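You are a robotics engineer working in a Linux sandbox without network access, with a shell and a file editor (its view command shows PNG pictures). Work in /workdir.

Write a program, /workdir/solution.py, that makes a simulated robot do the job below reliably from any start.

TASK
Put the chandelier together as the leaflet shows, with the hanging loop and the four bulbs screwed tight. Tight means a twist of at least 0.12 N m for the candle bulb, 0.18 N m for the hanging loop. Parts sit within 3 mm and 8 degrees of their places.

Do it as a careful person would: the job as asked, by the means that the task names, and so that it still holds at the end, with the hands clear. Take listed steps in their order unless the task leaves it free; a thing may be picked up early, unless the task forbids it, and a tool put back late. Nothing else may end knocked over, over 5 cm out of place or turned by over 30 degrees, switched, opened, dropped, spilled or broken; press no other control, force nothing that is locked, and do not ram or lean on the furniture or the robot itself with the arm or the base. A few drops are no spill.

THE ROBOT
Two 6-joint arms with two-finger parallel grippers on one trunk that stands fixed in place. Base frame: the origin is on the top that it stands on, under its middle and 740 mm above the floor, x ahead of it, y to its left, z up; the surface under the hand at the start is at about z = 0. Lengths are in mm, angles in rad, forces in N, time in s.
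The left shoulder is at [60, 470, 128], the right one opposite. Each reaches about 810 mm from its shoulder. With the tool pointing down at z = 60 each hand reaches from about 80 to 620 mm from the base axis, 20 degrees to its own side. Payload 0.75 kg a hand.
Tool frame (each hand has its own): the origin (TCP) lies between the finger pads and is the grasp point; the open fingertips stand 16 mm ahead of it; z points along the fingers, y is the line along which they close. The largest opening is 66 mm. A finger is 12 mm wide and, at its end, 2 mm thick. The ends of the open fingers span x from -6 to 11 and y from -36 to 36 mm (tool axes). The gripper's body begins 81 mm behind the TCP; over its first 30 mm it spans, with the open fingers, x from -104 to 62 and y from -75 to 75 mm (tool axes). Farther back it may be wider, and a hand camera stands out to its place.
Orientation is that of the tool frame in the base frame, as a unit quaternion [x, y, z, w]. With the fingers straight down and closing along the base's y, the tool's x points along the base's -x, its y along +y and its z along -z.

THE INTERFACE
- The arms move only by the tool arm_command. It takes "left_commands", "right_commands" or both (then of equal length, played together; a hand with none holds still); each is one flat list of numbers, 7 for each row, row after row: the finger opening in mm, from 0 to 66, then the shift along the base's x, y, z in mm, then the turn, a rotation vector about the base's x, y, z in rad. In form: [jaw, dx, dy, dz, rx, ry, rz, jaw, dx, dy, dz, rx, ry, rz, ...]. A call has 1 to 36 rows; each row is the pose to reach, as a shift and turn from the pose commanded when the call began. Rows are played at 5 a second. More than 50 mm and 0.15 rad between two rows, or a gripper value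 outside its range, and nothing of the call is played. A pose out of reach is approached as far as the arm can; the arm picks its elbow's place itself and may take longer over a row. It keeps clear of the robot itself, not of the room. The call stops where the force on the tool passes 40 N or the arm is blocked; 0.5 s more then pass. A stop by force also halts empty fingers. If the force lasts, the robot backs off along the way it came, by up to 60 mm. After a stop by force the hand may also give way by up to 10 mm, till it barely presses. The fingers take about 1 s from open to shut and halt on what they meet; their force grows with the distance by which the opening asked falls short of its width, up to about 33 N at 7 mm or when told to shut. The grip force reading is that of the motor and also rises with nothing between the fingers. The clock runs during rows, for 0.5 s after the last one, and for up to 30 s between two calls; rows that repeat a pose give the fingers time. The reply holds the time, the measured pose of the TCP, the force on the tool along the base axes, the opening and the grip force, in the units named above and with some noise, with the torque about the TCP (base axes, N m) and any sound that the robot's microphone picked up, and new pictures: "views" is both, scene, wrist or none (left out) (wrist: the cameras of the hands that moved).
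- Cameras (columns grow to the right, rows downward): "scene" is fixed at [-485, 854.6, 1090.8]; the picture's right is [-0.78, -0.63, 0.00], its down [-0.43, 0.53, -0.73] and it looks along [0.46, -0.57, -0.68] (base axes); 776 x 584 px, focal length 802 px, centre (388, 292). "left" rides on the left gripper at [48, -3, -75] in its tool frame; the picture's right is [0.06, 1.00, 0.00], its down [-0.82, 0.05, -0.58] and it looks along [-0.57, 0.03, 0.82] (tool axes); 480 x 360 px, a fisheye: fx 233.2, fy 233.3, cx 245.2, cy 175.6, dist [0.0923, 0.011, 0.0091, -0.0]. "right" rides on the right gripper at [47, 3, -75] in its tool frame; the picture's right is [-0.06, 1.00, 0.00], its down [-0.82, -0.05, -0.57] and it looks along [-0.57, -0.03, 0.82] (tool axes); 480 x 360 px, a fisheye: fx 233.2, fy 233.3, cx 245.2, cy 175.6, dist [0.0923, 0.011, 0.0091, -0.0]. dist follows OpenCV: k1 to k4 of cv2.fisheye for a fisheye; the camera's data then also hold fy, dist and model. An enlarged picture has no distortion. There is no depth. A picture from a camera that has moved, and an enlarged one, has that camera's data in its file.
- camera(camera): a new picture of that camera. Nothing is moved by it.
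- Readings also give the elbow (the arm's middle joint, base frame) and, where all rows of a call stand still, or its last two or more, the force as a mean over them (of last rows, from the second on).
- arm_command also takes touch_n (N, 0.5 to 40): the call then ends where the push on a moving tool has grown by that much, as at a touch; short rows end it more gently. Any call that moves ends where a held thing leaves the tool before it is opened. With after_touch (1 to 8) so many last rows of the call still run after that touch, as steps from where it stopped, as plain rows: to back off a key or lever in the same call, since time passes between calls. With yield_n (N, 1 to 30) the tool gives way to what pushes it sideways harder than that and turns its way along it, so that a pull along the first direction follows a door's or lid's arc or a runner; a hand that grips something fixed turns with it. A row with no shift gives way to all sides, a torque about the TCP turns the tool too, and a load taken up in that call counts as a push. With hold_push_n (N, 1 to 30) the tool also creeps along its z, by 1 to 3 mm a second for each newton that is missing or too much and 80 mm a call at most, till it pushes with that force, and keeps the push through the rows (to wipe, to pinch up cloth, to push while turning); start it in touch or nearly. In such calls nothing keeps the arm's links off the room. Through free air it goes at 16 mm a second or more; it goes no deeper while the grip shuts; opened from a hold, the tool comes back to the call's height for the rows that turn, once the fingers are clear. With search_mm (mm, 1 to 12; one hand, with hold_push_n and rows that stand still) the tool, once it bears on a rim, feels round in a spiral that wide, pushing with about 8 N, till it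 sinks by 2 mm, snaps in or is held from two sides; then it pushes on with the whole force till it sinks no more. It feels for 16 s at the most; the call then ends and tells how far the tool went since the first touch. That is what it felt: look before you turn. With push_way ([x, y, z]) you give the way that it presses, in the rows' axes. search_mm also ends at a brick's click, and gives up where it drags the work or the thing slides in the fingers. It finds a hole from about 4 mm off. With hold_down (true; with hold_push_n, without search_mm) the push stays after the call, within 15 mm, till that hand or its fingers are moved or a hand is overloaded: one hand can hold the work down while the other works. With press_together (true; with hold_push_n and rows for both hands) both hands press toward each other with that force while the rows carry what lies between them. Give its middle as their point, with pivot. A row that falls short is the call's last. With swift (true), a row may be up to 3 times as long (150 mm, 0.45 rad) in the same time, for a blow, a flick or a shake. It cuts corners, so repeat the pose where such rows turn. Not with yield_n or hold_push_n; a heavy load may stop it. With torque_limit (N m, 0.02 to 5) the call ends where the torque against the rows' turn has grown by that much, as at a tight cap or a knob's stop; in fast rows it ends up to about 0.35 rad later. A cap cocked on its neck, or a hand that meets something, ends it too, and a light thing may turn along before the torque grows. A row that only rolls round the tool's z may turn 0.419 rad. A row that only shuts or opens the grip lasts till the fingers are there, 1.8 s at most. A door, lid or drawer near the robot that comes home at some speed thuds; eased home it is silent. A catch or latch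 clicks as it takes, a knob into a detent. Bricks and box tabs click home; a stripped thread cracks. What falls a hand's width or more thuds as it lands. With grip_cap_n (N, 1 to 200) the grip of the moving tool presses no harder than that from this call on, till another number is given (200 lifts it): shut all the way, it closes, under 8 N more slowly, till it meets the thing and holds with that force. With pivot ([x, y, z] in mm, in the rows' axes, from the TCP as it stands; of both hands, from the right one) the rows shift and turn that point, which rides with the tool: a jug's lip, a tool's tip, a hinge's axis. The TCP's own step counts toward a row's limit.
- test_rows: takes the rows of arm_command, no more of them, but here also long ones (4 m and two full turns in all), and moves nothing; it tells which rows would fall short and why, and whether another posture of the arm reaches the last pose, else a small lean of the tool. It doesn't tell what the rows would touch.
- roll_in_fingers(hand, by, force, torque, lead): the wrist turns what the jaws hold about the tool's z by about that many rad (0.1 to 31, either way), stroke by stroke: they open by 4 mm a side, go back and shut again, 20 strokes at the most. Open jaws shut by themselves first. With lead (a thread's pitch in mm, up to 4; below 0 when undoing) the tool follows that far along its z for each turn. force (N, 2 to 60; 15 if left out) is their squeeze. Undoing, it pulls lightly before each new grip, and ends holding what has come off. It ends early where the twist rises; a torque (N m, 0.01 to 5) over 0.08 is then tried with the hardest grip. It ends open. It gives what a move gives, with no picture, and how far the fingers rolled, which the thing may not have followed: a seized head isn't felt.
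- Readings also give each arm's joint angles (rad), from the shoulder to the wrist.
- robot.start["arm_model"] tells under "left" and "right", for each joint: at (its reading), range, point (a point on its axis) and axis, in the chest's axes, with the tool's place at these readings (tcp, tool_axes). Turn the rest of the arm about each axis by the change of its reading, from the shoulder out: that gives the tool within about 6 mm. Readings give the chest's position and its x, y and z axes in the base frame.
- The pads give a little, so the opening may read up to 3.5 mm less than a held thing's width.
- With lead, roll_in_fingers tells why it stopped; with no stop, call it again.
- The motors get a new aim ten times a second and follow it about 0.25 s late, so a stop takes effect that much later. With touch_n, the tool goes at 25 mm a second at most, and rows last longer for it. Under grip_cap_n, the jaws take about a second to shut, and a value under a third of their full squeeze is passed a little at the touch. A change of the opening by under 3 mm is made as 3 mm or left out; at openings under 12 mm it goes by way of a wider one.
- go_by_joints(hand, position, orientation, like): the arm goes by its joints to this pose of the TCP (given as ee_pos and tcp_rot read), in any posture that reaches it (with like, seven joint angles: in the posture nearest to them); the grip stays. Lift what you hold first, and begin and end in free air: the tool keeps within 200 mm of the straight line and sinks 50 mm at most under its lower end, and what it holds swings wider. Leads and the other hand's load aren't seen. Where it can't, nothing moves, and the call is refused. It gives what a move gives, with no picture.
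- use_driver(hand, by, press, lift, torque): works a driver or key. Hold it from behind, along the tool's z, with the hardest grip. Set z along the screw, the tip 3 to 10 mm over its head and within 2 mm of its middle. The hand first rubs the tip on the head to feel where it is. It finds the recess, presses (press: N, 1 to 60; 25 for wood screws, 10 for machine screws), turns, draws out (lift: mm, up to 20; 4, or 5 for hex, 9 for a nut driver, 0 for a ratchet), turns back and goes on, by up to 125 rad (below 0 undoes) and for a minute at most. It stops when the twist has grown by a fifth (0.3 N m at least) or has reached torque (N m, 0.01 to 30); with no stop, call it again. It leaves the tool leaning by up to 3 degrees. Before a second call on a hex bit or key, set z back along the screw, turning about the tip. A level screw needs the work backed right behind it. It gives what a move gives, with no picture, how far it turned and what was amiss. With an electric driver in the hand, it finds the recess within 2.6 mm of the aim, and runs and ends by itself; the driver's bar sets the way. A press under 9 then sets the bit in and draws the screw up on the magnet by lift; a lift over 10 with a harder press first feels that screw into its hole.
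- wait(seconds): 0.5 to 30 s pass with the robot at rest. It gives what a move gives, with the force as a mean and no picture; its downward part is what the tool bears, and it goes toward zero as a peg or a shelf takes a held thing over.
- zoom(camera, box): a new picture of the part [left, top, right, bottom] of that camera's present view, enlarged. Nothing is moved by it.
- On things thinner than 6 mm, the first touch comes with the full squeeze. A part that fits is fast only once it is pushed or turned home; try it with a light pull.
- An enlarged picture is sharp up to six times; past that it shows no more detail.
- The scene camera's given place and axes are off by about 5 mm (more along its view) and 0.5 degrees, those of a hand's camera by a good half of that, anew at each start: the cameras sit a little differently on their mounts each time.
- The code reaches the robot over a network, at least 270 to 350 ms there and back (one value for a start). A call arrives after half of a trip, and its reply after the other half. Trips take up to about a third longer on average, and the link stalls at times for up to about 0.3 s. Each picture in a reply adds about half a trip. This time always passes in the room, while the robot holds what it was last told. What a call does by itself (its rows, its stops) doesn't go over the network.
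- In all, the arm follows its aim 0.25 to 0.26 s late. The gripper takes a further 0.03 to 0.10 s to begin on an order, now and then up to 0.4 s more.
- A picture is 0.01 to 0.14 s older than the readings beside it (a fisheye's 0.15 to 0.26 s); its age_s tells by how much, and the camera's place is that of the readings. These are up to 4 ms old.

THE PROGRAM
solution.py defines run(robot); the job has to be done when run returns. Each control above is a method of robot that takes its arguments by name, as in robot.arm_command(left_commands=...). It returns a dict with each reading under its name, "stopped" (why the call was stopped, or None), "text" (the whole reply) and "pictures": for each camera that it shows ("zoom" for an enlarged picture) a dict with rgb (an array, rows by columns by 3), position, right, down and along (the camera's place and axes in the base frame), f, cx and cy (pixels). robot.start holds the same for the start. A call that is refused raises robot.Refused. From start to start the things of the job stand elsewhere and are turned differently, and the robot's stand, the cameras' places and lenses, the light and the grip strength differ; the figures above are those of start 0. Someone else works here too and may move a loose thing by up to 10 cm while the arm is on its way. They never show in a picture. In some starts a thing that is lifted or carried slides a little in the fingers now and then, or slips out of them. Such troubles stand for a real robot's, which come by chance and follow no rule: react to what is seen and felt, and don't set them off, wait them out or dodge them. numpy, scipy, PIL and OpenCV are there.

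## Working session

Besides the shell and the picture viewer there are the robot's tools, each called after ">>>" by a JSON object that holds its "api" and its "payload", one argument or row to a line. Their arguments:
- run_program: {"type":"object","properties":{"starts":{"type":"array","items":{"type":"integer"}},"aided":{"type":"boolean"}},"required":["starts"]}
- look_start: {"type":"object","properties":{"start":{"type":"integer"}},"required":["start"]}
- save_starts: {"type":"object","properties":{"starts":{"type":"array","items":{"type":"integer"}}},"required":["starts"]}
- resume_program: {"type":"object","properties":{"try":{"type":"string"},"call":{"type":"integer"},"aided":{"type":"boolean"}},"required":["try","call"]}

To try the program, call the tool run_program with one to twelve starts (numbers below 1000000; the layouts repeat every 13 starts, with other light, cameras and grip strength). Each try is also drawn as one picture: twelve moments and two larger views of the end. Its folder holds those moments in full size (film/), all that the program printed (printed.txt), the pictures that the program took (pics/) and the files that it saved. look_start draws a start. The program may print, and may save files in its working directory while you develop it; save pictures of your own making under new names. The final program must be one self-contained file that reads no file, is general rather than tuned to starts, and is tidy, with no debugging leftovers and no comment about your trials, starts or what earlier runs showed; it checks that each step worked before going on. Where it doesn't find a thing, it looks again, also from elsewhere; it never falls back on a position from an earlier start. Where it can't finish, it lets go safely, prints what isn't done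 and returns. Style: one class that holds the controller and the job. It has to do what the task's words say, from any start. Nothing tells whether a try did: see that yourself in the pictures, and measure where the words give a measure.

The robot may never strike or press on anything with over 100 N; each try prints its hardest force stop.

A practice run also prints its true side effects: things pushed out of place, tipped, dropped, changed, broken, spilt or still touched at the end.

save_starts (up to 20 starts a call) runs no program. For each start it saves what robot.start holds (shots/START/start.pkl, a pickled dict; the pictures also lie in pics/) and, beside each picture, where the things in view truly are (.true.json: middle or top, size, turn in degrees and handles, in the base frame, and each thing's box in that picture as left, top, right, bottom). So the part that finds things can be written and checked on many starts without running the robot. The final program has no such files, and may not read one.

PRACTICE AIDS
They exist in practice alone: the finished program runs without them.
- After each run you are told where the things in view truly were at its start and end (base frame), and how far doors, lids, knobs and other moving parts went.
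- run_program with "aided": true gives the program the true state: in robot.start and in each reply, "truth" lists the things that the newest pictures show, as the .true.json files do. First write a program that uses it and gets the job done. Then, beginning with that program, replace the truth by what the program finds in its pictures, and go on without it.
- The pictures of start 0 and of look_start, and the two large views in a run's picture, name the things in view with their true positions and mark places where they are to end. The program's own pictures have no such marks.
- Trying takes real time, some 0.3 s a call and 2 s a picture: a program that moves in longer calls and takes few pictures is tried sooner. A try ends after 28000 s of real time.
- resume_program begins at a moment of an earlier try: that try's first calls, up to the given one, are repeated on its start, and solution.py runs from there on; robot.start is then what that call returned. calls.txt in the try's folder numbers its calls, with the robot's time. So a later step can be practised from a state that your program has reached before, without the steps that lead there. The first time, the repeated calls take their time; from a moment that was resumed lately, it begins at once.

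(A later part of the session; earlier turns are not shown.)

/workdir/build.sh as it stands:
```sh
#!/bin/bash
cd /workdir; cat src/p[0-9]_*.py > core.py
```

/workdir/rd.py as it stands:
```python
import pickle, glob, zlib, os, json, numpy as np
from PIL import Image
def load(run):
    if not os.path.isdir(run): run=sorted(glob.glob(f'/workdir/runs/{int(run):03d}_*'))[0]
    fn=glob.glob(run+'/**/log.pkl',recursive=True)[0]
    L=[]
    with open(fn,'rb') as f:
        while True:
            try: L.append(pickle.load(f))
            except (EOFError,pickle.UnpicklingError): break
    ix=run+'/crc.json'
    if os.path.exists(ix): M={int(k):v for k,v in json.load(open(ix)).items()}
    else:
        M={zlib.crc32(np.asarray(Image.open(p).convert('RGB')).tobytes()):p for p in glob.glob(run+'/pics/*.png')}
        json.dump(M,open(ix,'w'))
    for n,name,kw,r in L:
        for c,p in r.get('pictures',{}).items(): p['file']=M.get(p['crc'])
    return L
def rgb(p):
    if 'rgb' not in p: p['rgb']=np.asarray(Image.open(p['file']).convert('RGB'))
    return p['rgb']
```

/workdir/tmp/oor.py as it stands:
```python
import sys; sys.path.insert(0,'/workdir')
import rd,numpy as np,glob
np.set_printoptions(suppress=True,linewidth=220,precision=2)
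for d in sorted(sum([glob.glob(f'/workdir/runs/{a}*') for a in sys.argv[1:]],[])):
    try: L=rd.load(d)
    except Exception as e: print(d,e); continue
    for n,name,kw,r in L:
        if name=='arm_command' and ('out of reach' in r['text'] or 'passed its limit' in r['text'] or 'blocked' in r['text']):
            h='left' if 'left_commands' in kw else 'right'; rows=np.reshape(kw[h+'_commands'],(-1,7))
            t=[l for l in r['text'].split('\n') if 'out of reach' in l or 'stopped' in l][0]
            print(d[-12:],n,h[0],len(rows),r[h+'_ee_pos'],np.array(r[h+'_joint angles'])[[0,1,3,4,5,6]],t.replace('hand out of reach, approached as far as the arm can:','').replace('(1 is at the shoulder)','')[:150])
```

```bash
cd /workdir && cat src/p9_job.py; cat devfull.py; cat tmp/sol_topple.py; cat dev_plain.py
```

```text
    # ------------------------------------------------------------ The job

    def fetch(self, seat):
        """Puts a part on this seat. If no arm can take one there, then one of them, or a part that
        stands in the way, is only moved to a better place."""
        for arm in self.arms:
            if arm.load is not None:
                return self.deliver(arm, seat)
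        if seat.part is None and not self.loose(seat.kind):
            self.search(swings=(0, 0.9, -0.9))
        parts = self.loose(seat.kind) if seat.part is None else [seat.part]
        if not parts:
            raise DeadEnd(f"no {seat.kind} is to be found")
        crowd = sorted(self.loose(), key=lambda part: np.linalg.norm((part.pose - self.where(parts[0]))[:2, 3]))[:4]
        for choice, target in [(parts, seat)] + [([part], spot) for part in crowd for spot in self.free_spots(part)]:
            plan = self.plan(choice, target)
            if plan is not None:
                self.pick(plan)
                return self.deliver(plan.arm, target)
        raise Setback(f"no {seat.kind} can be taken to its seat")

    def deliver(self, arm, seat):
        """Puts the load on a seat if it belongs there and is held well enough. Otherwise it is set down.
        A bulb cannot stand by itself, so a poorer grip has to do for it."""
        part, lean = arm.load, self.lean(arm)
        upright = -0.58 < lean < 0.68 or part.kind == "bulb" and abs(lean) < 1
        if part.kind == seat.kind and part.puts < 3 and upright and self.deliveries(arm, seat, lean):
            self.put(arm, seat)
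        else:
            self.set_down(arm)

    def complete(self, seat):
        """Does one step of the leaflet. After the last one it looks the result over."""
        if seat.part is None or not self.sits(seat):
            self.fetch(seat)
        if seat.part is not None and seat.kind in THREADS:
            self.screw(seat)
        seat.done = seat.part is not None
        if not self.to_do():
            self.inspect()

    def to_do(self):
        return [seat for seat in self.seats if not seat.done]

    def inspect(self, least=0.5):
        """Looks the frame over with the empty hands. A part whose step is not done counts as missing
        if less than this share of it is seen. A screwed one that is not home has to be screwed on."""
        seats = [seat for seat in self.seats[::-1] if seat.part is not None]
        bodies, shares = [self.frame] + [seat.part for seat in seats], []
        self.doubt(self.frame, [3, 3, 0, 0, 0, 0.03])
        self.doubt(self.loop, [0, 0, 0, 0, 0, 0.4 * (self.loop.parent is self.frame)])
        for arm in self.arms:
            if arm.load is None:
                self.park(self.other(arm))
                middle, arm.order = self.frame.pose[:3, 3] + 70 * UP, OPEN
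                for _ in self.views(arm, [(middle, *view) for view in FRAME_VIEWS[:3]]):
                    self.look_closely([arm], middle, bodies, 170)
                    shares.append([body.seen for body in bodies])
        seen = overall(shares or [[0]])
        if seen[0] < 0.4 or np.mean(seen > 0.3) < 0.5:
            self.doubt(self.frame, [40, 40, 0, 0, 0, 0.2])
            self.find_frame_from(next(arm for arm in self.arms if arm.load is None))
            raise Setback("the frame has been moved")
        for seat, share in zip(seats, seen[1:]):
            covered = any(upper.part is not None and upper.place is seat.place and upper.rest > seat.rest for upper in seats)
            if share < (0.2 if seat.done else least) and not covered:
                self.lose(seat.part)
            elif seat.kind in THREADS:
                seat.done &= self.sits(seat)

    def set_down(self, arm):
        """Puts the load back on the table or in its rack, so that it can be gripped anew."""
        for spot in self.free_spots(arm.load):
            if arm.load.puts < 6 and abs(self.lean(arm)) < 1 and self.deliveries(arm, spot, self.lean(arm)):
                return self.put(arm, spot)
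        self.lay_down(arm)

    def lay_down(self, arm):
        """Lets the load go on the table, tilted so little that it falls onto its foot. If the hand cannot
        lean that far, the part is laid on its side where there is room for a grip from its top end."""
        part, held, fallen, tools = arm.load, self.lean(arm), FALLEN[arm.load.kind], {}
        for lean in np.linspace(-1.2, 1.2, 49):
            tool = pose(axes=hand_axes(0, lean))
            tool = raised(tool, TIP_CLEARANCE - min(underside(part.kind, tool @ part.pose), bottom(tool, FINGER_BALLS)))
            if bottom(tool, HAND_BALLS) > HAND_CLEARANCE:
                tools[abs(held - lean)] = tool
        needed = [tools[min(tools)]]
        if min(tools) > fallen.safe:
            needed = [tools[min(tools, key=lambda tilt: abs(tilt - fallen.tilt))],
                      pose(25 * UP, hand_axes(0, -0.7 if held > 0 else 0.9))]
        places = [spot.place @ pose(axes=turn(heading * UP)) for spot in self.bare_spots(part) for heading in HEADINGS]
        cylinders = self.obstacles([arm])
        costs = [sum(self.crowding(arm, place @ tool, OPEN, cylinders, 5) for tool in needed) for place in places]
        for k in np.argsort(costs)[:12]:
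            tool = places[k] @ needed[0]
            if costs[k] < np.inf and self.allowed(arm, [raised(tool, 60), tool]):
                self.travel(arm, raised(tool, 25))
                self.slide(arm, tool, 5)
                self.set_fingers(arm, min(GRIPS[part.kind].width + 12, OPEN))
                self.lose(part)
                arm.load = None
                self.slide(arm, raised(tool, 60))
                return self.search(tool[:3, 3])
        raise Setback(f"there is no place to set the {part.kind} down")

    def free_hands(self):
        """Notes what has slipped away, lets go of the frame and its parts, and lifts the empty hands clear."""
        self.read(self.robot.wait(seconds=0.5))
        for arm in self.arms:
            if arm.load is not None and not self.holds(arm, arm.load.kind):
                self.lose(arm.load)
                arm.load = None
        for arm in self.arms:
            tool = self.where(arm)
            if arm.load is None and arm.order == 0:
                self.set_fingers(arm, min(arm.opening + 6, OPEN))
            if arm.load is None and tool[2, 3] < 180:
                at_frame = self.frame.pose is not None and np.linalg.norm((tool - self.frame.pose)[:2, 3]) < 140
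                self.press(arm, raised(tool, 50) if at_frame else drawn_back(tool, 40), 8)

    def recover(self):
        """After a setback, frees the hands and finds out anew where things are. A part that was
        lost above its seat and is nowhere on the table may have dropped onto that seat."""
        self.free_hands()
        self.inspect()
        for part in self.parts:
            if part.pose is None and part.last is not None:
                self.search(part.last[:3, 3])
                for seat in self.to_do():
                    if (part.pose is None and seat.part is None and seat.kind == part.kind
                            and np.linalg.norm((self.over(seat, 0) - part.last[:3, 3])[:2]) < 15):
                        self.leave(part, part.last, seat)
                        self.inspect(0.3)

    def retire(self, arm):
        """Empties a hand and takes it out of the way."""
        self.free_hands()
        if arm.load is not None:
            self.set_down(arm)
        self.park(arm)

    def attempt(self, action, *arguments, times=1):
        """Tries an action up to so many times, and tells whether it worked."""
        for _ in range(times):
            try:
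                action(*arguments)
                return True
            except (Setback, self.robot.Refused) as setback:
                print(f"Setback: {setback}.")
        return False

    def work(self):
        """Does the steps in their order."""
        if not self.attempt(self.survey, times=3):
            raise DeadEnd("the frame is not to be found")
        while self.to_do():
            seat = self.to_do()[0]
            seat.attempts += 1
            if seat.attempts > 10 or not (self.attempt(self.complete, seat) or self.attempt(self.recover, times=4)):
                raise DeadEnd(f"the step for the {seat.kind} keeps failing")

    def assemble(self):
        """Does the job and leaves the hands clear."""
        try:
            self.work()
        except DeadEnd as reason:
            print(f"Giving up: {reason}.")
        for arm in self.arms:
            self.attempt(self.retire, arm, times=8)
        left = [seat.kind for seat in self.to_do()]
        print("Not done: " + ", ".join(left) + "." if left else "The chandelier is put together.")


def run(robot):
    Assembler(robot).assemble()
"""dev wrapper for whole runs: compact log, overlays, snapshots for resume"""
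import os; os.environ.setdefault('OMP_NUM_THREADS','1'); os.environ.setdefault('OPENBLAS_NUM_THREADS','1')
import sys,time,pickle,traceback; sys.path.insert(0,'/workdir')
from core import *
import viz
cv2.setNumThreads(1)
exec(open('/workdir/devlog.py').read())
np.set_printoptions(suppress=True,linewidth=200,precision=1)
NM={'drip dish':'dish','candle collar':'collar','candle sleeve':'sleeve','center vase':'vase','neck bead':'bead','candle bulb':'bulb'}
class Full(Assembler):
    base=0
    def __init__(s,robot):
        s.np=0; s.init(robot); super().__init__(s.log)
    def init(s,robot):
        s.log=s.robot=_Log(robot); os.makedirs('ov',exist_ok=True); os.makedirs('st',exist_ok=True); s.f=open('dev.txt','w',buffering=1); s.truth=None; s.last=robot.start
    def p(s,*a): print(f'[{s.base+s.log.n-1}]',*a,file=s.f)
    def read(s,r):
        s.last=r
        if r.get('stopped'): s.p('  STOPPED',r['stopped'][:110])
        for l in r['text'].split('\n'):
            if 'sound' in l.lower() or 'heard' in l.lower(): s.p('  SOUND',l[:100])
        return super().read(r)
    def match(s,Ps,*a,**k):
        fits=super().match(Ps,*a,**k); s.fits=fits
        if not getattr(s,'quiet',0): s.show(Ps,fits)
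        return fits
    def show(s,Ps,fits):
        for P in Ps:
            F=[f for f in fits if f.picture is P]; s.np+=1
            viz.Image.fromarray(viz.overlay(P,F)).save(f'ov/{s.np:03d}.jpg',quality=88)
            s.p(f'    pic {s.np}',P.arm.name[0],' '.join(f'{b.kind}:{share_found([f for f in F if f.body is b]):.2f}' for b in s.known() if any(f.body is b for f in F)))
    def match_load(s,Ps,part):
        s.quiet=1; s.n_hyp=0
        try: super().match_load(Ps,part)
        finally: s.quiet=0
        s.show(Ps,[f for P in Ps for f in s.observe(P,s.spread,3)]); s.p(f'    load seen {part.seen:.2f}','searched' if s.n_hyp else '')
    n_hyp=0
    def restore(s,x): s.n_hyp+=1; super().restore(x)
    def take_picture(s,*a,**k):
        P=super().take_picture(*a,**k); return P
    def fr(s): return f'frame {s.frame.pose[:2,3]} {np.degrees(turn_vector(s.frame.pose[:3,:3])[2]):.1f}'
    def held(s,a):
        b=a.load; return f'held {apply(b.pose,GRIPS[b.kind].height*UP)} lean {np.arctan2(-b.pose[0,2],-b.pose[2,2]):.2f} w {a.opening} f {s.last[a.name+"_grasp_force"]}'
    def survey(s):
        super().survey(); s.p('SURVEY',s.fr(),'leaflet',None if s.leaflet is None else s.leaflet[:2,3],[(b.kind,None if b.pose is None else b.pose[:2,3].round().tolist()) for b in s.parts],'t',s.last['clock'])
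    def save(s,name):
        pickle.dump(dict({k:v for k,v in s.__dict__.items() if k not in('robot','log','f','last','survey','look_closely','fits')},base=s.base+s.log.n-1),open(f'st/{name}.pkl','wb'))
    def complete(s,seat):
        k=[i for i,x in enumerate(s.seats) if x is seat][0]
        if seat.attempts==1: s.save(k)
        s.k=k; s.p('STEP',k,seat.kind,'t',s.last.get('clock'),'cpu',round(time.process_time())); super().complete(seat)
    def pick(s,p):
        s.p(' pick',p.part.kind,p.arm.name,s.where(p.part)[:2,3],'lean',round(p.lean,2),'hd',round(np.degrees(p.heading)),'cost',round(p.cost,2)); super().pick(p); s.p(' picked',s.held(p.arm))
    def settle(s,a,goal,tol):
        n=s.log.n; super().settle(a,goal,tol); t=s.where(a); s.p('   settle',tol,'n',s.log.n-n,'err',apply(t,s.tip(a))-apply(goal,s.tip(a)),f'{np.linalg.norm(difference(t,goal)[3:]):.3f}')
    def watch(s,a,t):
        r=super().watch(a,t); s.p('  watch',r,a.name,s.where(a.camera)[:3,3]-t); return r
    def enter(s,a,seat,goal,eyes):
        s.seat=seat; super().enter(a,seat,goal,eyes); s.p('  entered')
    def look_closely(s,arms,t,bodies,*k):
        r=super().look_closely(arms,t,bodies,*k); b=bodies[0]; txt=''
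        if b.kind!='frame':
            P=inverse(s.frame.pose)@s.where(b); q=min((P[:3,3]-x.place[:3,3] for x in s.seats),key=np.linalg.norm); txt=f'{b.kind} at {q} tilt {np.degrees(P[:2,2])} '+(s.held(b.parent) if b.parent is not None and b.parent.kind=='hand' else '')
        s.p('   look',r,txt,s.fr(),'F',s.last[arms[0].name+'_contact_force']); return r
    def leave(s,part,start,seat):
        s.p('  let go at',start[:3,3]-s.over(seat,seat.rest),'table' if seat.parent is None else ''); super().leave(part,start,seat)
    def attempt(s,action,*a,**k):
        def logged(*a):
            try: action(*a)
            except (Setback,s.robot.Refused) as e: s.p('SETBACK in',action.__name__,':',str(e)[:300]); raise
        return super().attempt(logged,*a,**k)
    def inspect(s,*a):
        s.p(' inspect'); seats=[x for x in s.seats if x.part is not None]; parts=[x.part for x in seats]; s.sc=[]
        def lk(*a): r=Assembler.look_closely(s,*a); s.sc.append([b.seen for b in [s.frame]+parts]); return r
        s.look_closely=lk
        try: super().inspect(*a)
        finally: del s.look_closely
        sc=np.array(s.sc); s.p(' INSPECTED',len(sc),' '.join(f'{b.kind}:{m:.2f}'+('' if b.pose is not None else '(LOST)') for b,m in zip([s.frame]+parts,sc.mean(0)+sc.max(0))),'todo',len(s.to_do()))
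        s.p('   places',' '.join(f'{x.kind}{(inverse(x.place)@x.part.pose)[:3,3]}' for x in seats if x.part is not None))
    def screw(s,seat):
        s.save('screw%d'%[i for i,x in enumerate(s.seats) if x is seat][0]); s.p(' SCREW'); super().screw(seat)
    def drive(s,a,tools,*k,**o):
        r=super().drive(a,tools,*k,**o)
        if 'torque_limit' in o: s.p('  stroke',a.name,'q6',a.joints[5].round(2),'M',r[a.name+'_moment'],'F',r[a.name+'_contact_force'],'w',a.opening)
        return r
    def wind(s,a):
        m=super().wind(a); s.p('   wind',m); return m
    def recover(s,*a):
        s.p(' recover'); s.save(f'setback{s.base+s.log.n-1}'); super().recover(*a)
    def set_down(s,a): s.p(' set down',a.load.kind); super().set_down(a)
    def search(s,*a,**k):
        s.p(' search',[b.kind for b in s.missing()]); super().search(*a,**k); s.p(' searched, missing',[b.kind for b in s.missing()])
    def examine(s,part):
        s.p('  examine',part.kind,part.pose[:3,3],'axis',part.pose[:3,2]*10); s.quiet=1; s.tries=[]
        try: super().examine(part)
        finally: s.quiet=0
        s.p('  examined',None if part.pose is None else (apply(part.pose,PIECES[part.kind][0].middle),'tilt %.2f hd %.0f'%(np.arccos(min(part.pose[2,2],1)),np.degrees(np.arctan2(*part.pose[1::-1,2])))),' | '.join(s.tries)); del s.tries
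    def try_out(s,Ps,part,guesses):
        R=super().try_out(Ps,part,guesses)
        if hasattr(s,'tries'):
            v=np.array([r[0] for r in R]); s.tries.append('up %.2f lying '%v[:12].max()+' '.join('%d'%(100*x) for x in v[12:]))
            b=s.snapshot(); s.restore(R[v.argmax()][1]); s.show(Ps,[f for P in Ps for f in s.observe(P,s.spread,3)]); s.restore(b)
        return R
    def lay_down(s,a): s.p(' lay down',a.load.kind,'held %.2f'%s.lean(a)); super().lay_down(a)
    def lose(s,part): P=s.where(part); s.p('  lose',part.kind,P[:3,3],'tilt %.2f'%np.arccos(min(P[2,2],1))); super().lose(part)
    def park(s,a,*k): s.p('  park',a.name); super().park(a,*k)
def restore(robot,path,cls=Full):
    A=cls.__new__(cls); A.__dict__.update(pickle.load(open(path,'rb'))); A.init(robot); A.survey=lambda: None; return A
def go(A):
    try: A.assemble()
    except Exception: traceback.print_exc(file=A.f); print(traceback.format_exc()[-600:])
    A.p('END t',A.last.get('clock'),'cpu',round(time.process_time()),'pics',A.np)

class Faulty(Full):
    """injects faults: {step: kind}"""
    faults={}
    def fault(s,kind):
        if s.faults.get(getattr(s,'k',None))==kind: del s.faults[s.k]; s.p('FAULT',kind); return True
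    def fetch(s,seat):
        if s.fault('phantom'):
            part=s.loose(seat.kind)[0]; s.lose(part); part.last=pose(s.over(seat,130)); raise Setback('phantom')
        super().fetch(seat)
    def enter(s,a,seat,*k):
        if s.fault('enter'): raise Setback('injected before entry')
        if s.fault('down'): a.load.puts=3; raise Setback('injected: set down')
        if s.fault('dropon'):
            super().enter(a,seat,*k); a.order=min(GRIPS[seat.kind].width+12,66); s.send(a,[a.aim]*6); raise Setback('dropped on seat')
        super().enter(a,seat,*k)
    def sits(s,seat):
        if seat.parent is not None and seat.kind not in THREADS and s.fault('reseat'): s.again=2
        if getattr(s,'again',0) and seat.kind not in THREADS: s.again-=1; return False
        return super().sits(seat)
    def wind(s,a):
        if a.order==0 and s.fault('screw'): raise Setback('injected in screw')
        return super().wind(a)
    def regrip(s,a,seat):
        r=super().regrip(a,seat)
        if s.fault('regrip'): raise Setback('injected in regrip')
        return r
import sys; sys.path.insert(0,'/workdir')
from devfull import *
class Topple(Full):
    def topple(s,part,rng):
        leans=(-0.6,-0.5,-0.35,0,0.3) if part.kind in('dish','collar','bead') else (0,-0.2,0.3,0.5)
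        plans=sorted([p for arm in s.arms for lean in leans for p in s.grips(arm,part,lean)[:4]],key=lambda p:p.cost+8*leans.index(p.lean))
        plan=next(p for p in plans if s.allowed(p.arm,[s.approach(p,h) for h in (40,20,0)]))
        home=part.pose[:3,3]*[1,1,0]; s.pick(plan); arm=plan.arm; cyl=s.obstacles([arm]); opts=[]
        want={'dish':2.1,'collar':1.57,'bead':1.5}.get(part.kind,1.1); lean=min(s.lean(arm)+want,1.45)
        for k in range(3000):
            off=rng.normal(0,25+k/30,3)*[1,1,0]; t=pose(home+off,hand_axes(rng.uniform(0,6.3),lean))
            t=raised(t,max(5-underside(part.kind,t@part.pose),15-bottom(t,HAND_BALLS))+rng.uniform(0,k/60))
            mid=apply(t@part.pose,PIECES[part.kind][0].middle)*[1,1,0]
            if s.room(mid[None],cyl)[0]>GRIPS[part.kind].width/2+12 and s.crowding(arm,t,OPEN,cyl,4)<np.inf and s.allowed(arm,[raised(t,90),t]): break
        else: raise Setback('no topple')
        s.travel(arm,raised(t,20)); s.slide(arm,t,5); s.p('TOPPLE',part.kind,'at',t[:3,3],'tilt %.2f'%(lean-s.lean(arm)))
        s.set_fingers(arm,66); s.lose(part); arm.load=None; s.slide(arm,raised(t,70))
    def step(s,part,seat):
        for arm in s.arms:
            if arm.load is not None: return s.deliver(arm,seat)
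        if part.pose is None: s.search(swings=(0,))
        if part.pose is None: raise DeadEnd('not found')
        plan=s.plan([part],seat)
        if plan is None: s.save('noplan%d'%s.log.n); raise DeadEnd('no plan')
        s.pick(plan); s.deliver(plan.arm,seat)
    def assemble(s):
        s.survey(); rng=np.random.default_rng(int(s.robot.start['left_ee_pos'][0]*10)); nb=15
        for n,kind in enumerate(KINDS):
            s.save('t%d'%n); s.p('CASE',n,kind)
            parts=[p for p in s.loose(kind) if not s.has_fallen(p)]
            if not parts: continue
            part=parts[rng.integers(len(parts))]
            try: s.topple(part,rng)
            except (Setback,StopIteration) as e:
                s.p('topple failed',e); s.attempt(s.recover)
                for a in s.arms:
                    if a.load is not None: s.attempt(s.set_down,a)
                continue
            s.save('down%d'%n); s.attempt(s.search,part.last[:3,3])
            seat=s.seats[nb] if kind=='bulb' else next(x for x in s.seats if x.kind==kind)
            try:
                for k in range(5):
                    if part.pose is not None and (seat.part is part or part.parent is None and not s.has_fallen(part)): break
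                    s.attempt(s.step,part,seat) or s.attempt(s.recover,times=2)
                s.p('RESULT',kind,k,'upright' if part.pose is not None and not s.has_fallen(part) else 'FAILED')
                if seat.part is part: nb+=1; s.p('SCREWED',s.attempt(s.screw,seat)); seat.done=True
            except DeadEnd as e: s.p('RESULT',kind,'DEAD',e)
        for a in s.arms: s.attempt(s.retire,a,times=2)
KINDS=['sleeve','dish','vase','loop','collar','bead','bulb']
def run(robot): go(Topple(robot))
import sys; sys.path.insert(0,'/workdir')
from devfull import *
def run(robot): go(Full(robot))
```

```bash
cd /workdir && ls -la tmp/a.png tmp/b.png && cat tmp/exam_test.py && python3 -c "
from PIL import Image
for f in 'ab': print(Image.open(f'tmp/{f}.png').size)"
```

```text
-rw-r--r-- 1 agent agent 1502837 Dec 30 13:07 tmp/a.png
-rw-r--r-- 1 agent agent 1475416 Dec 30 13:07 tmp/b.png
import sys,pickle,time; sys.path.insert(0,'/workdir')
from devfull import *
import core
cases=pickle.load(open(sys.argv[1],'rb')); sel=sys.argv[3:]; out=[]
for c in cases:
    if sel and c['kind'] not in sel: continue
    Z=list(c['Z'])
    class Fake:
        def zoom(s,camera,box): return Z.pop(0)[1]
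    class T(Assembler):
        def try_out(s,*a): R=super().try_out(*a); s.R=[r[0] for r in R]; return R
    A=T.__new__(T); A.__dict__.update(pickle.load(open(c['state'],'rb'))); A.robot=Fake()
    part=[p for p in A.missing() if p.kind==c['kind']][-1]; arm=A.arms[c['Z'][0][0]=='right']; arm.opening=66
    P=[]
    for cam,r in c['Z']:
        arm.joints=A.posture(arm,lens(r['pictures']['zoom']).pose@inverse(arm.mount)) if A.posture(arm,lens(r['pictures']['zoom']).pose@inverse(arm.mount)) is not None else arm.joints
        P.append(A.take_picture(arm,c['mid'],90))
    t=time.time(); ok=A.match_stance(P,part,pose(c['mid']*[1,1,0])); m=apply(part.pose,PIECES[part.kind][0].middle)
    print(c['name'],c['kind'],ok,'%.0fs'%(time.time()-t),'tilt %.2f'%np.arccos(min(1,part.pose[2,2])),'mid',m,'off',(m-c['mid'])[:2],' '.join('%.2f'%x for x in A.R),flush=True)
    for p in P:
        F=[f for f in A.observe(p,A.spread,3) if f.body is part]
        for f in F: f.edges.pixels=np.repeat(f.edges.pixels,2,0); f.edges.normals=np.repeat(f.edges.normals,2,0)
        im=viz.overlay(p,F); h=im.shape[0]//2; im=cv2.resize(im[h-120:h+120,h-120:h+120],(200,200),interpolation=cv2.INTER_AREA); cv2.putText(im,c['name'],(3,14),0,.5,(255,255,0),1,cv2.LINE_AA); out.append(im)
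viz.sheet(out,10,sys.argv[2])
(2000, 800)
(2000, 800)
```

View /workdir/tmp/b.png

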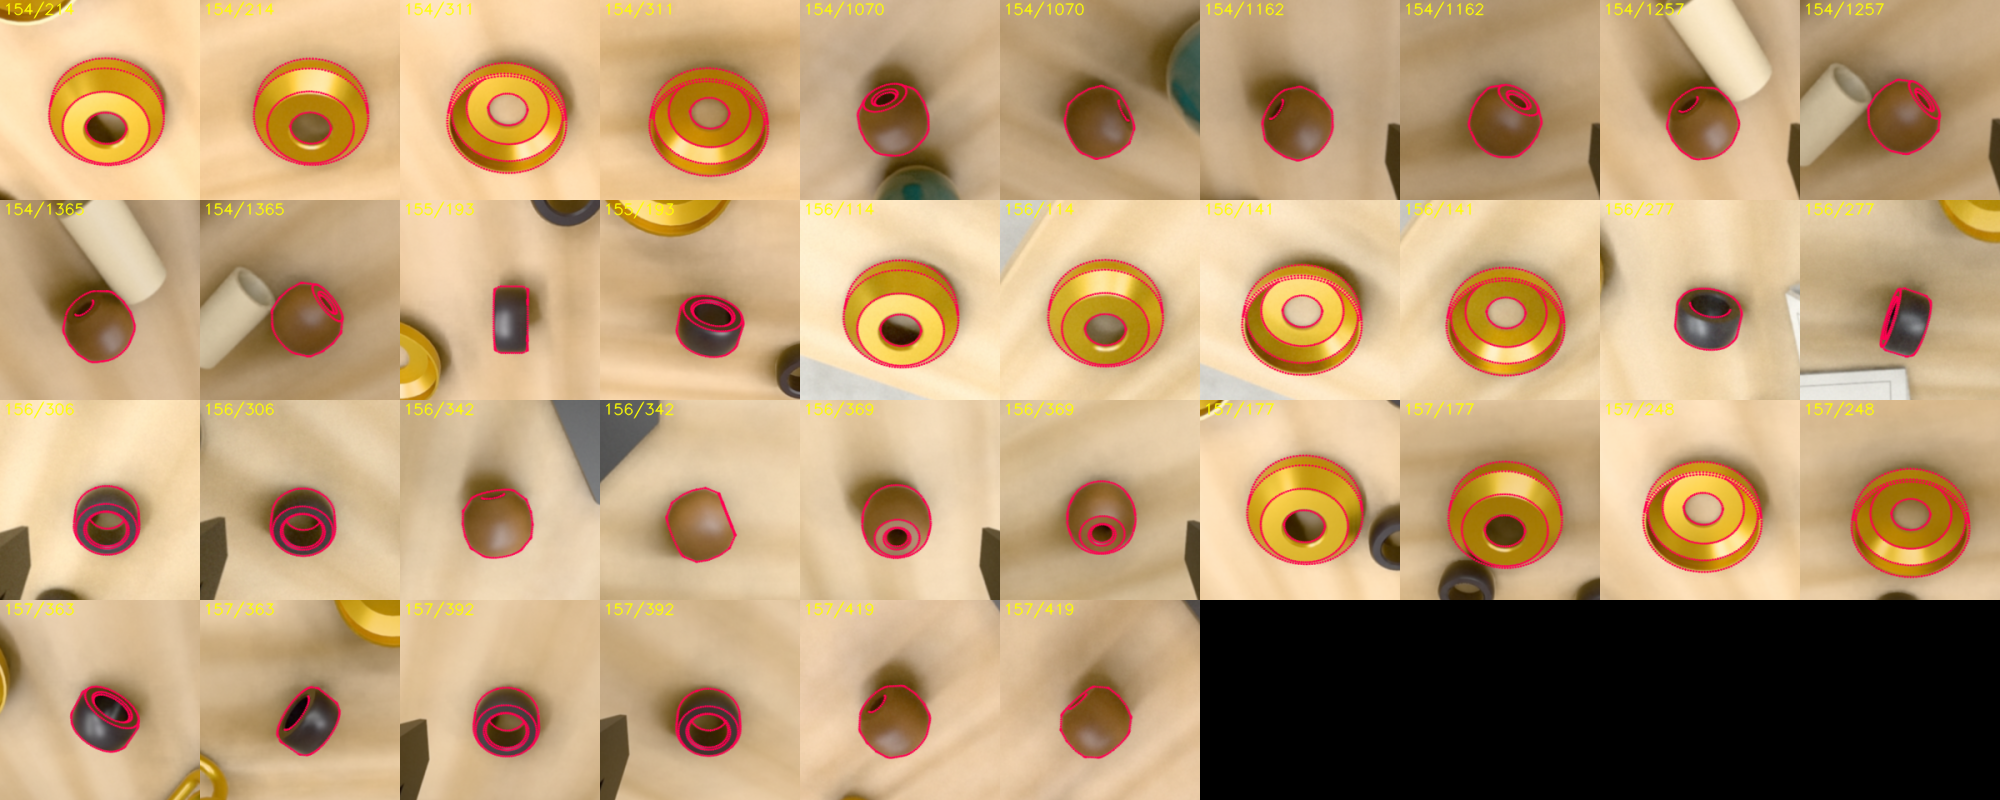

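View /workdir/tmp/a.png

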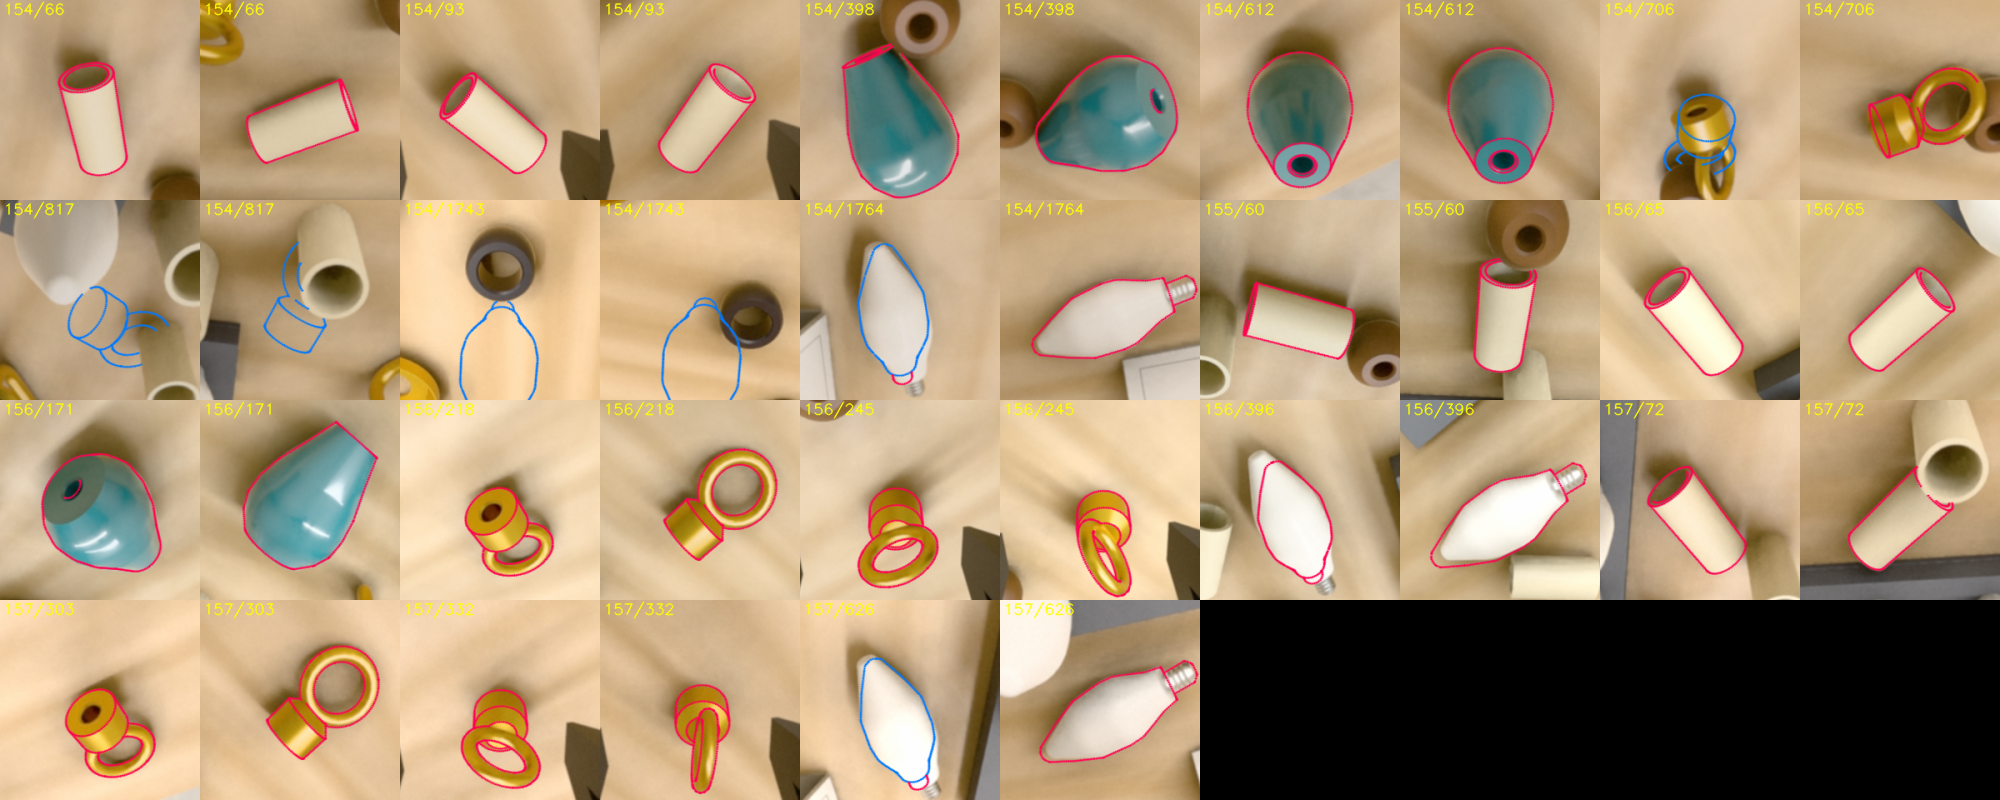

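```bash
cd /workdir && for t in 1.47 1.64; do sed -i -E "s/\"bulb\": Record\(tilt=[0-9.]+, safe=0\)/\"bulb\": Record(tilt=$t, safe=0)/" src/p2_shapes.py; ./build.sh; echo tilt $t; python3 tmp/exam_test.py tmp/exam036.pkl tmp/a.png bulb; done
```

```text
tilt 1.47
154/1743 bulb False 4s tilt 1.47 mid [270.  273.8  18.2] off [0. 0.] 0.00 0.00 0.01 0.00 0.00 0.00
154/1764 bulb True 5s tilt 1.68 mid [ 394.4 -177.2   17. ] off [ 2.4 -0.9] 0.00 0.92 0.54 0.60 0.92 0.36
156/396 bulb True 5s tilt 1.67 mid [ 338.1 -387.9   17.1] off [ 4.1 -1.7] 0.00 0.91 0.45 0.93 0.50 0.82
157/626 bulb True 5s tilt 1.65 mid [ 330.6 -219.6   16.2] off [0.5 2.6] 0.05 0.67 0.57 0.26 0.48 0.53
tilt 1.64
154/1743 bulb False 4s tilt 1.64 mid [270.  273.8  16.9] off [0. 0.] 0.00 0.00 0.00 0.00 0.01 0.00
154/1764 bulb True 4s tilt 1.69 mid [ 394.4 -177.4   17.2] off [ 2.4 -1.1] 0.00 0.92 0.93 0.38 0.93 0.42
156/396 bulb True 5s tilt 1.68 mid [ 337.9 -388.    17.2] off [ 3.9 -1.7] 0.00 0.92 0.93 0.45 0.54 0.93
157/626 bulb True 5s tilt 1.68 mid [ 330.8 -219.7   16.4] off [0.7 2.5] 0.05 0.87 0.86 0.47 0.87 0.87
```

```bash
cd /workdir && cat sub.py && sed -i -E 's/"bulb": Record\(tilt=[0-9.]+, safe=0\)/"bulb": Record(tilt=1.68, safe=0)/' src/p2_shapes.py && grep -h "slipped" runs/03[0-5]_*/dev.txt runs/03[0-5]_*/printed.txt 2>/dev/null | sort | uniq -c | head -30; grep -l "slipped" runs/*/dev.txt runs/*/printed.txt; grep -n "RESULT\|SETBACK\|STOPPED" runs/036_*/dev.txt | cut -c1-170 | head -90
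```

```text
def sub(f,a,b):
    f=f if '/' in f or f.endswith('.py') else __import__('glob').glob(f'/workdir/src/{f}_*')[0]
    s=open(f).read(); assert s.count(a)==1,(f,s.count(a),a); open(f,'w').write(s.replace(a,b))
def between(f,a,b,new):
    f=f if '/' in f or f.endswith('.py') else __import__('glob').glob(f'/workdir/src/{f}_*')[0]
    s=open(f).read(); i=s.index(a); j=s.index(b,i+1) if b else len(s); open(f,'w').write(s[:i]+new+s[j:])
      2 Setback: the bulb has slipped out of the fingers.
      2 Setback: the collar has slipped out of the fingers.
      2 Setback: the dish has slipped out of the fingers.
      3 Setback: the loop has slipped out of the fingers.
      1 [1076] SETBACK in complete : the bulb has slipped out of the fingers
      1 [1921] SETBACK in complete : the bulb has slipped out of the fingers
      1 [221] SETBACK in complete : the loop has slipped out of the fingers
      1 [256] SETBACK in complete : the dish has slipped out of the fingers
      1 [277] SETBACK in complete : the dish has slipped out of the fingers
      1 [376] SETBACK in complete : the collar has slipped out of the fingers
      1 [405] SETBACK in free_hands : the loop has slipped out of the fingers
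      1 [406] SETBACK in park : the loop has slipped out of the fingers
      1 [527] SETBACK in complete : the collar has slipped out of the fingers
runs/032_start124/dev.txt
runs/032_start125/dev.txt
runs/033_start130/dev.txt
runs/033_start135/dev.txt
runs/033_start138/dev.txt
runs/035_start145/dev.txt
runs/035_start147/dev.txt
runs/032_start124/printed.txt
runs/032_start125/printed.txt
runs/033_start130/printed.txt
runs/033_start135/printed.txt
runs/033_start138/printed.txt
runs/035_start145/printed.txt
runs/035_start147/printed.txt
runs/036_start154/dev.txt:120:[191] RESULT sleeve DEAD not found
runs/036_start154/dev.txt:229:[376] RESULT dish 1 upright
runs/036_start154/dev.txt:293:[480]   STOPPED stopped in row 7 (right hand): the force on the tool passed its limit at 45 N (the readings are from after the
runs/036_start154/dev.txt:294:[480] SETBACK in step : the right arm was stopped: stopped in row 7 (right hand): the force on the tool passed its limit at 45 N (the readin
runs/036_start154/dev.txt:410:[682] RESULT vase 2 upright
runs/036_start154/dev.txt:513:[845] RESULT loop DEAD not found
runs/036_start154/dev.txt:830:[1342] SETBACK in step : the bead is not where it was expected
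runs/036_start154/dev.txt:942:[1529]   STOPPED stopped in row 3 (right hand): the force on the tool passed its limit at 45 N (the readings are from after the
runs/036_start154/dev.txt:943:[1529] SETBACK in step : the right arm was stopped: stopped in row 3 (right hand): the force on the tool passed its limit at 45 N (the readi
runs/036_start154/dev.txt:1006:[1632]   STOPPED stopped in row 4 (right hand): the force on the tool passed its limit at 42 N (the readings are from after the
runs/036_start154/dev.txt:1007:[1632] SETBACK in step : the right arm was stopped: stopped in row 4 (right hand): the force on the tool passed its limit at 42 N (the read
runs/036_start154/dev.txt:1061:[1719] RESULT bead 4 FAILED
runs/036_start154/dev.txt:1124:[1816] RESULT bulb DEAD no plan
runs/036_start155/dev.txt:57:[79] SETBACK in step : the right arm was stopped: out of reach
runs/036_start155/dev.txt:70:[92] RESULT sleeve 2 upright
runs/036_start155/dev.txt:121:[158] SETBACK in recover : the right arm was stopped: out of reach
runs/036_start155/dev.txt:123:[160] SETBACK in set_down : the right arm was stopped: out of reach
runs/036_start155/dev.txt:132:[169] SETBACK in recover : the right arm was stopped: out of reach
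runs/036_start155/dev.txt:159:[210] SETBACK in search : the right arm was stopped: out of reach
runs/036_start155/dev.txt:174:[233] RESULT collar 1 upright
runs/036_start155/dev.txt:181:[240] SETBACK in recover : the right arm was stopped: out of reach
runs/036_start155/dev.txt:188:[247] SETBACK in recover : the right arm was stopped: out of reach
runs/036_start155/dev.txt:191:[253] SETBACK in retire : the right arm was stopped: out of reach
runs/036_start155/dev.txt:193:[256] SETBACK in retire : the right arm was stopped: out of reach
runs/036_start156/dev.txt:60:[87] RESULT sleeve 1 upright
runs/036_start156/dev.txt:105:[146] RESULT dish 1 upright
runs/036_start156/dev.txt:142:[195] RESULT vase 1 upright
runs/036_start156/dev.txt:187:[250] RESULT loop 1 upright
runs/036_start156/dev.txt:232:[311] RESULT collar 1 upright
runs/036_start156/dev.txt:277:[374] RESULT bead 1 upright
runs/036_start156/dev.txt:300:[401] RESULT bulb DEAD no plan
runs/036_start157/dev.txt:94:[153] RESULT sleeve DEAD not found
runs/036_start157/dev.txt:162:[253] RESULT dish 1 upright
runs/036_start157/dev.txt:231:[337] RESULT loop 1 upright
runs/036_start157/dev.txt:276:[397] RESULT collar 1 upright
runs/036_start157/dev.txt:304:[433] SETBACK in step : the right arm was stopped: out of reach
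runs/036_start157/dev.txt:322:[476] SETBACK in step : the right arm was stopped: out of reach
runs/036_start157/dev.txt:340:[516] SETBACK in step : the right arm was stopped: out of reach
runs/036_start157/dev.txt:358:[553] SETBACK in step : the right arm was stopped: out of reach
runs/036_start157/dev.txt:376:[586] SETBACK in step : the right arm was stopped: out of reach
runs/036_start157/dev.txt:389:[602] RESULT bead 4 FAILED
runs/036_start157/dev.txt:417:[635] SETBACK in step : the bulb is not where it was expected
runs/036_start157/dev.txt:439:[661] RESULT bulb DEAD no plan
```

```bash
cd /workdir && sed -n '278,296p;925,944p;990,1008p' runs/036_start154/dev.txt | grep -v "  pic " | cut -c1-230; echo; sed -n '290,306p' runs/036_start157/dev.txt | grep -v "  pic " | cut -c1-230; python3 tmp/oor.py 036_start157 2>&1 | head -20 | cut -c1-300
```

```text
[462]   examine sleeve [ 361.5 -372.3   13. ] axis [ 5.  -8.7  0. ]
[468]   examined None up 0.00 lying 0 0 0 0 0 0 0 0 0 0 0 0 | up 0.00 lying 0 0 0 0 0 0 0 0 0 0 0 0
[468]  searched, missing ['sleeve']
[475]  pick vase right [  60.5 -191.9] lean -0.75 hd -27 cost 27.44
[478]    look True vase at [ -36.8 -133.3   33.3] tilt [ 48.9 -24.8]  frame [185.9  29.9] 0.1 F [0.7, 0.3, 0.6]
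[479]    settle 2 n 1 err [ 0.9  0.  -1.5] 0.004
[480]   STOPPED stopped in row 7 (right hand): the force on the tool passed its limit at 45 N (the readings are from after the
[480] SETBACK in step : the right arm was stopped: stopped in row 7 (right hand): the force on the tool passed its limit at 45 N (the readings are from after the stop); the commanded pose is now the measured one
[480]  recover
[482]  inspect
[1502]   examined None up 0.00 lying 0 0 0 0 0 0 0 0 0 0 0 0 | up 0.00 lying 22 15 3 0 0 10 23 13 3 0 0 10
[1513]   examine sleeve [ 352. -371.   13.] axis [  0. -10.   0.]
[1519]   examined None up 0.05 lying 0 0 0 0 0 0 0 0 0 0 0 0 | up 0.00 lying 0 0 4 0 0 9 24 0 4 0 0 9
[1519]  searched, missing ['sleeve']
[1520]  pick bead right [ 374.2 -347. ] lean 1.0 hd 99 cost 23.7
[1524]    look True bead at [  99.  -287.7   15.7] tilt [  8.9 -56.6]  frame [186.2  28.5] 0.0 F [-1.9, 0.5, 0.5]
[1525]    settle 2 n 1 err [-0.3 -0.2 -0.6] 0.004
[1529]   STOPPED stopped in row 3 (right hand): the force on the tool passed its limit at 45 N (the readings are from after the
[1529] SETBACK in step : the right arm was stopped: stopped in row 3 (right hand): the force on the tool passed its limit at 45 N (the readings are from after the stop); the commanded pose is now the measured one
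[1529]  recover
[1606]   examined None up 0.00 lying 24 23 12 0 0 4 25 25 12 0 0 0 | up 0.00 lying 0 0 0 0 0 0 0 0 3 0 0 0
[1617]   examine sleeve [ 356. -375.   13.] axis [  0. -10.   0.]
[1623]   examined None up 0.00 lying 21 23 11 0 0 0 22 21 11 0 0 0 | up 0.00 lying 0 0 4 0 0 0 0 0 5 0 0 0
[1623]  searched, missing ['sleeve']
[1624]  pick bead right [ 375. -347.] lean -0.75 hd -81 cost 25.1
[1627]    look True bead at [ 100.3 -287.5   15.8] tilt [  9.2 -56.5]  frame [186.2  28.5] 0.0 F [-1.5, -0.3, -1.8]
[1629]    settle 2 n 2 err [ 0.8 -0.8 -0.9] 0.021
[1632]   STOPPED stopped in row 4 (right hand): the force on the tool passed its limit at 42 N (the readings are from after the
[1632] SETBACK in step : the right arm was stopped: stopped in row 4 (right hand): the force on the tool passed its limit at 42 N (the readings are from after the stop); the commanded pose is now the measured one
[1632]  recover

[413]  search ['bead']
[419]   examine bead [  50.  -304.    17.3] axis [10. -0.  0.]
[424]   examined (array([  65.1, -301.6,   16.3]), 'tilt 1.57 hd 177') up 0.51 lying 48 57 46 78 51 42 64 70 56 87 42 24 | up 0.36 lying 30 34 42 84 0 0 32 43 48 90 37 0
[424]  searched, missing []
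[425]  pick bead right [  79.  -302.2] lean 1.0 hd 357 cost 25.95
[429]    look True bead at [  -7.5 -242.8   17. ] tilt [-57.2   2.9]  frame [178.2  27.6] -0.6 F [0.0, -0.5, -1.9]
[430]    settle 2 n 1 err [ 0.  -0.5 -0.8] 0.003
[433] SETBACK in step : the right arm was stopped: out of reach
[433]  recover
[436]  inspect
036_start157 265 r 36 [33.9, -162.8, 325.7] [ 1.83  0.08  1.21 -0.34  2.19  0.87] right  row 29 (row 29: joint 5 at its end ; short by 2.0 mm and 0.052 rad)
036_start157 266 r 33 [35.1, -162.6, 326.5] [ 1.83  0.08  1.21 -0.35  2.19  0.88] right  row 1 (row 1: joint 5 at its end ; short by 4.0 mm and 0.052 rad)
036_start157 432 r 4 [62.8, -282.7, 24.5] [ 2.32  0.22  2.51 -0.74  1.28  2.83] right  row 1 (row 1: the arm would meet the robot's body; short by 4.0 mm and 0.0 rad)
036_start157 475 r 4 [63.4, -282.7, 24.6] [ 2.29  0.18  2.52 -0.73  1.25  2.8 ] right  row 1 (row 1: the arm would meet the robot's body; short by 4.0 mm and 0.0 rad)
036_start157 476 r 4 [63.4, -282.9, 24.4] [ 2.29  0.18  2.52 -0.72  1.25  2.8 ] right  row 1 (row 1: the arm would meet the robot's body; short by 4.0 mm and 0.0 rad)
036_start157 515 r 4 [67.8, -289.2, 26.2] [ 1.78 -0.31  2.66 -0.31  0.83 -1.15] right  row 1 (row 1: the arm would meet the robot's body; short by 3.0 mm and 0.0 rad)
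036_start157 552 r 4 [74.0, -288.6, 27.4] [ 1.79 -0.29  2.65 -0.36  0.85  2.05] right  row 1 (row 1: the arm would meet the robot's body; short by 4.0 mm and 0.0 rad)
036_start157 585 r 7 [64.5, -286.3, 33.0] [ 2.25  0.07  2.54 -0.68  1.23  2.72] right  row 4 (row 4: the arm would meet the robot's body; short by 6.0 mm and 0.0 rad)
```

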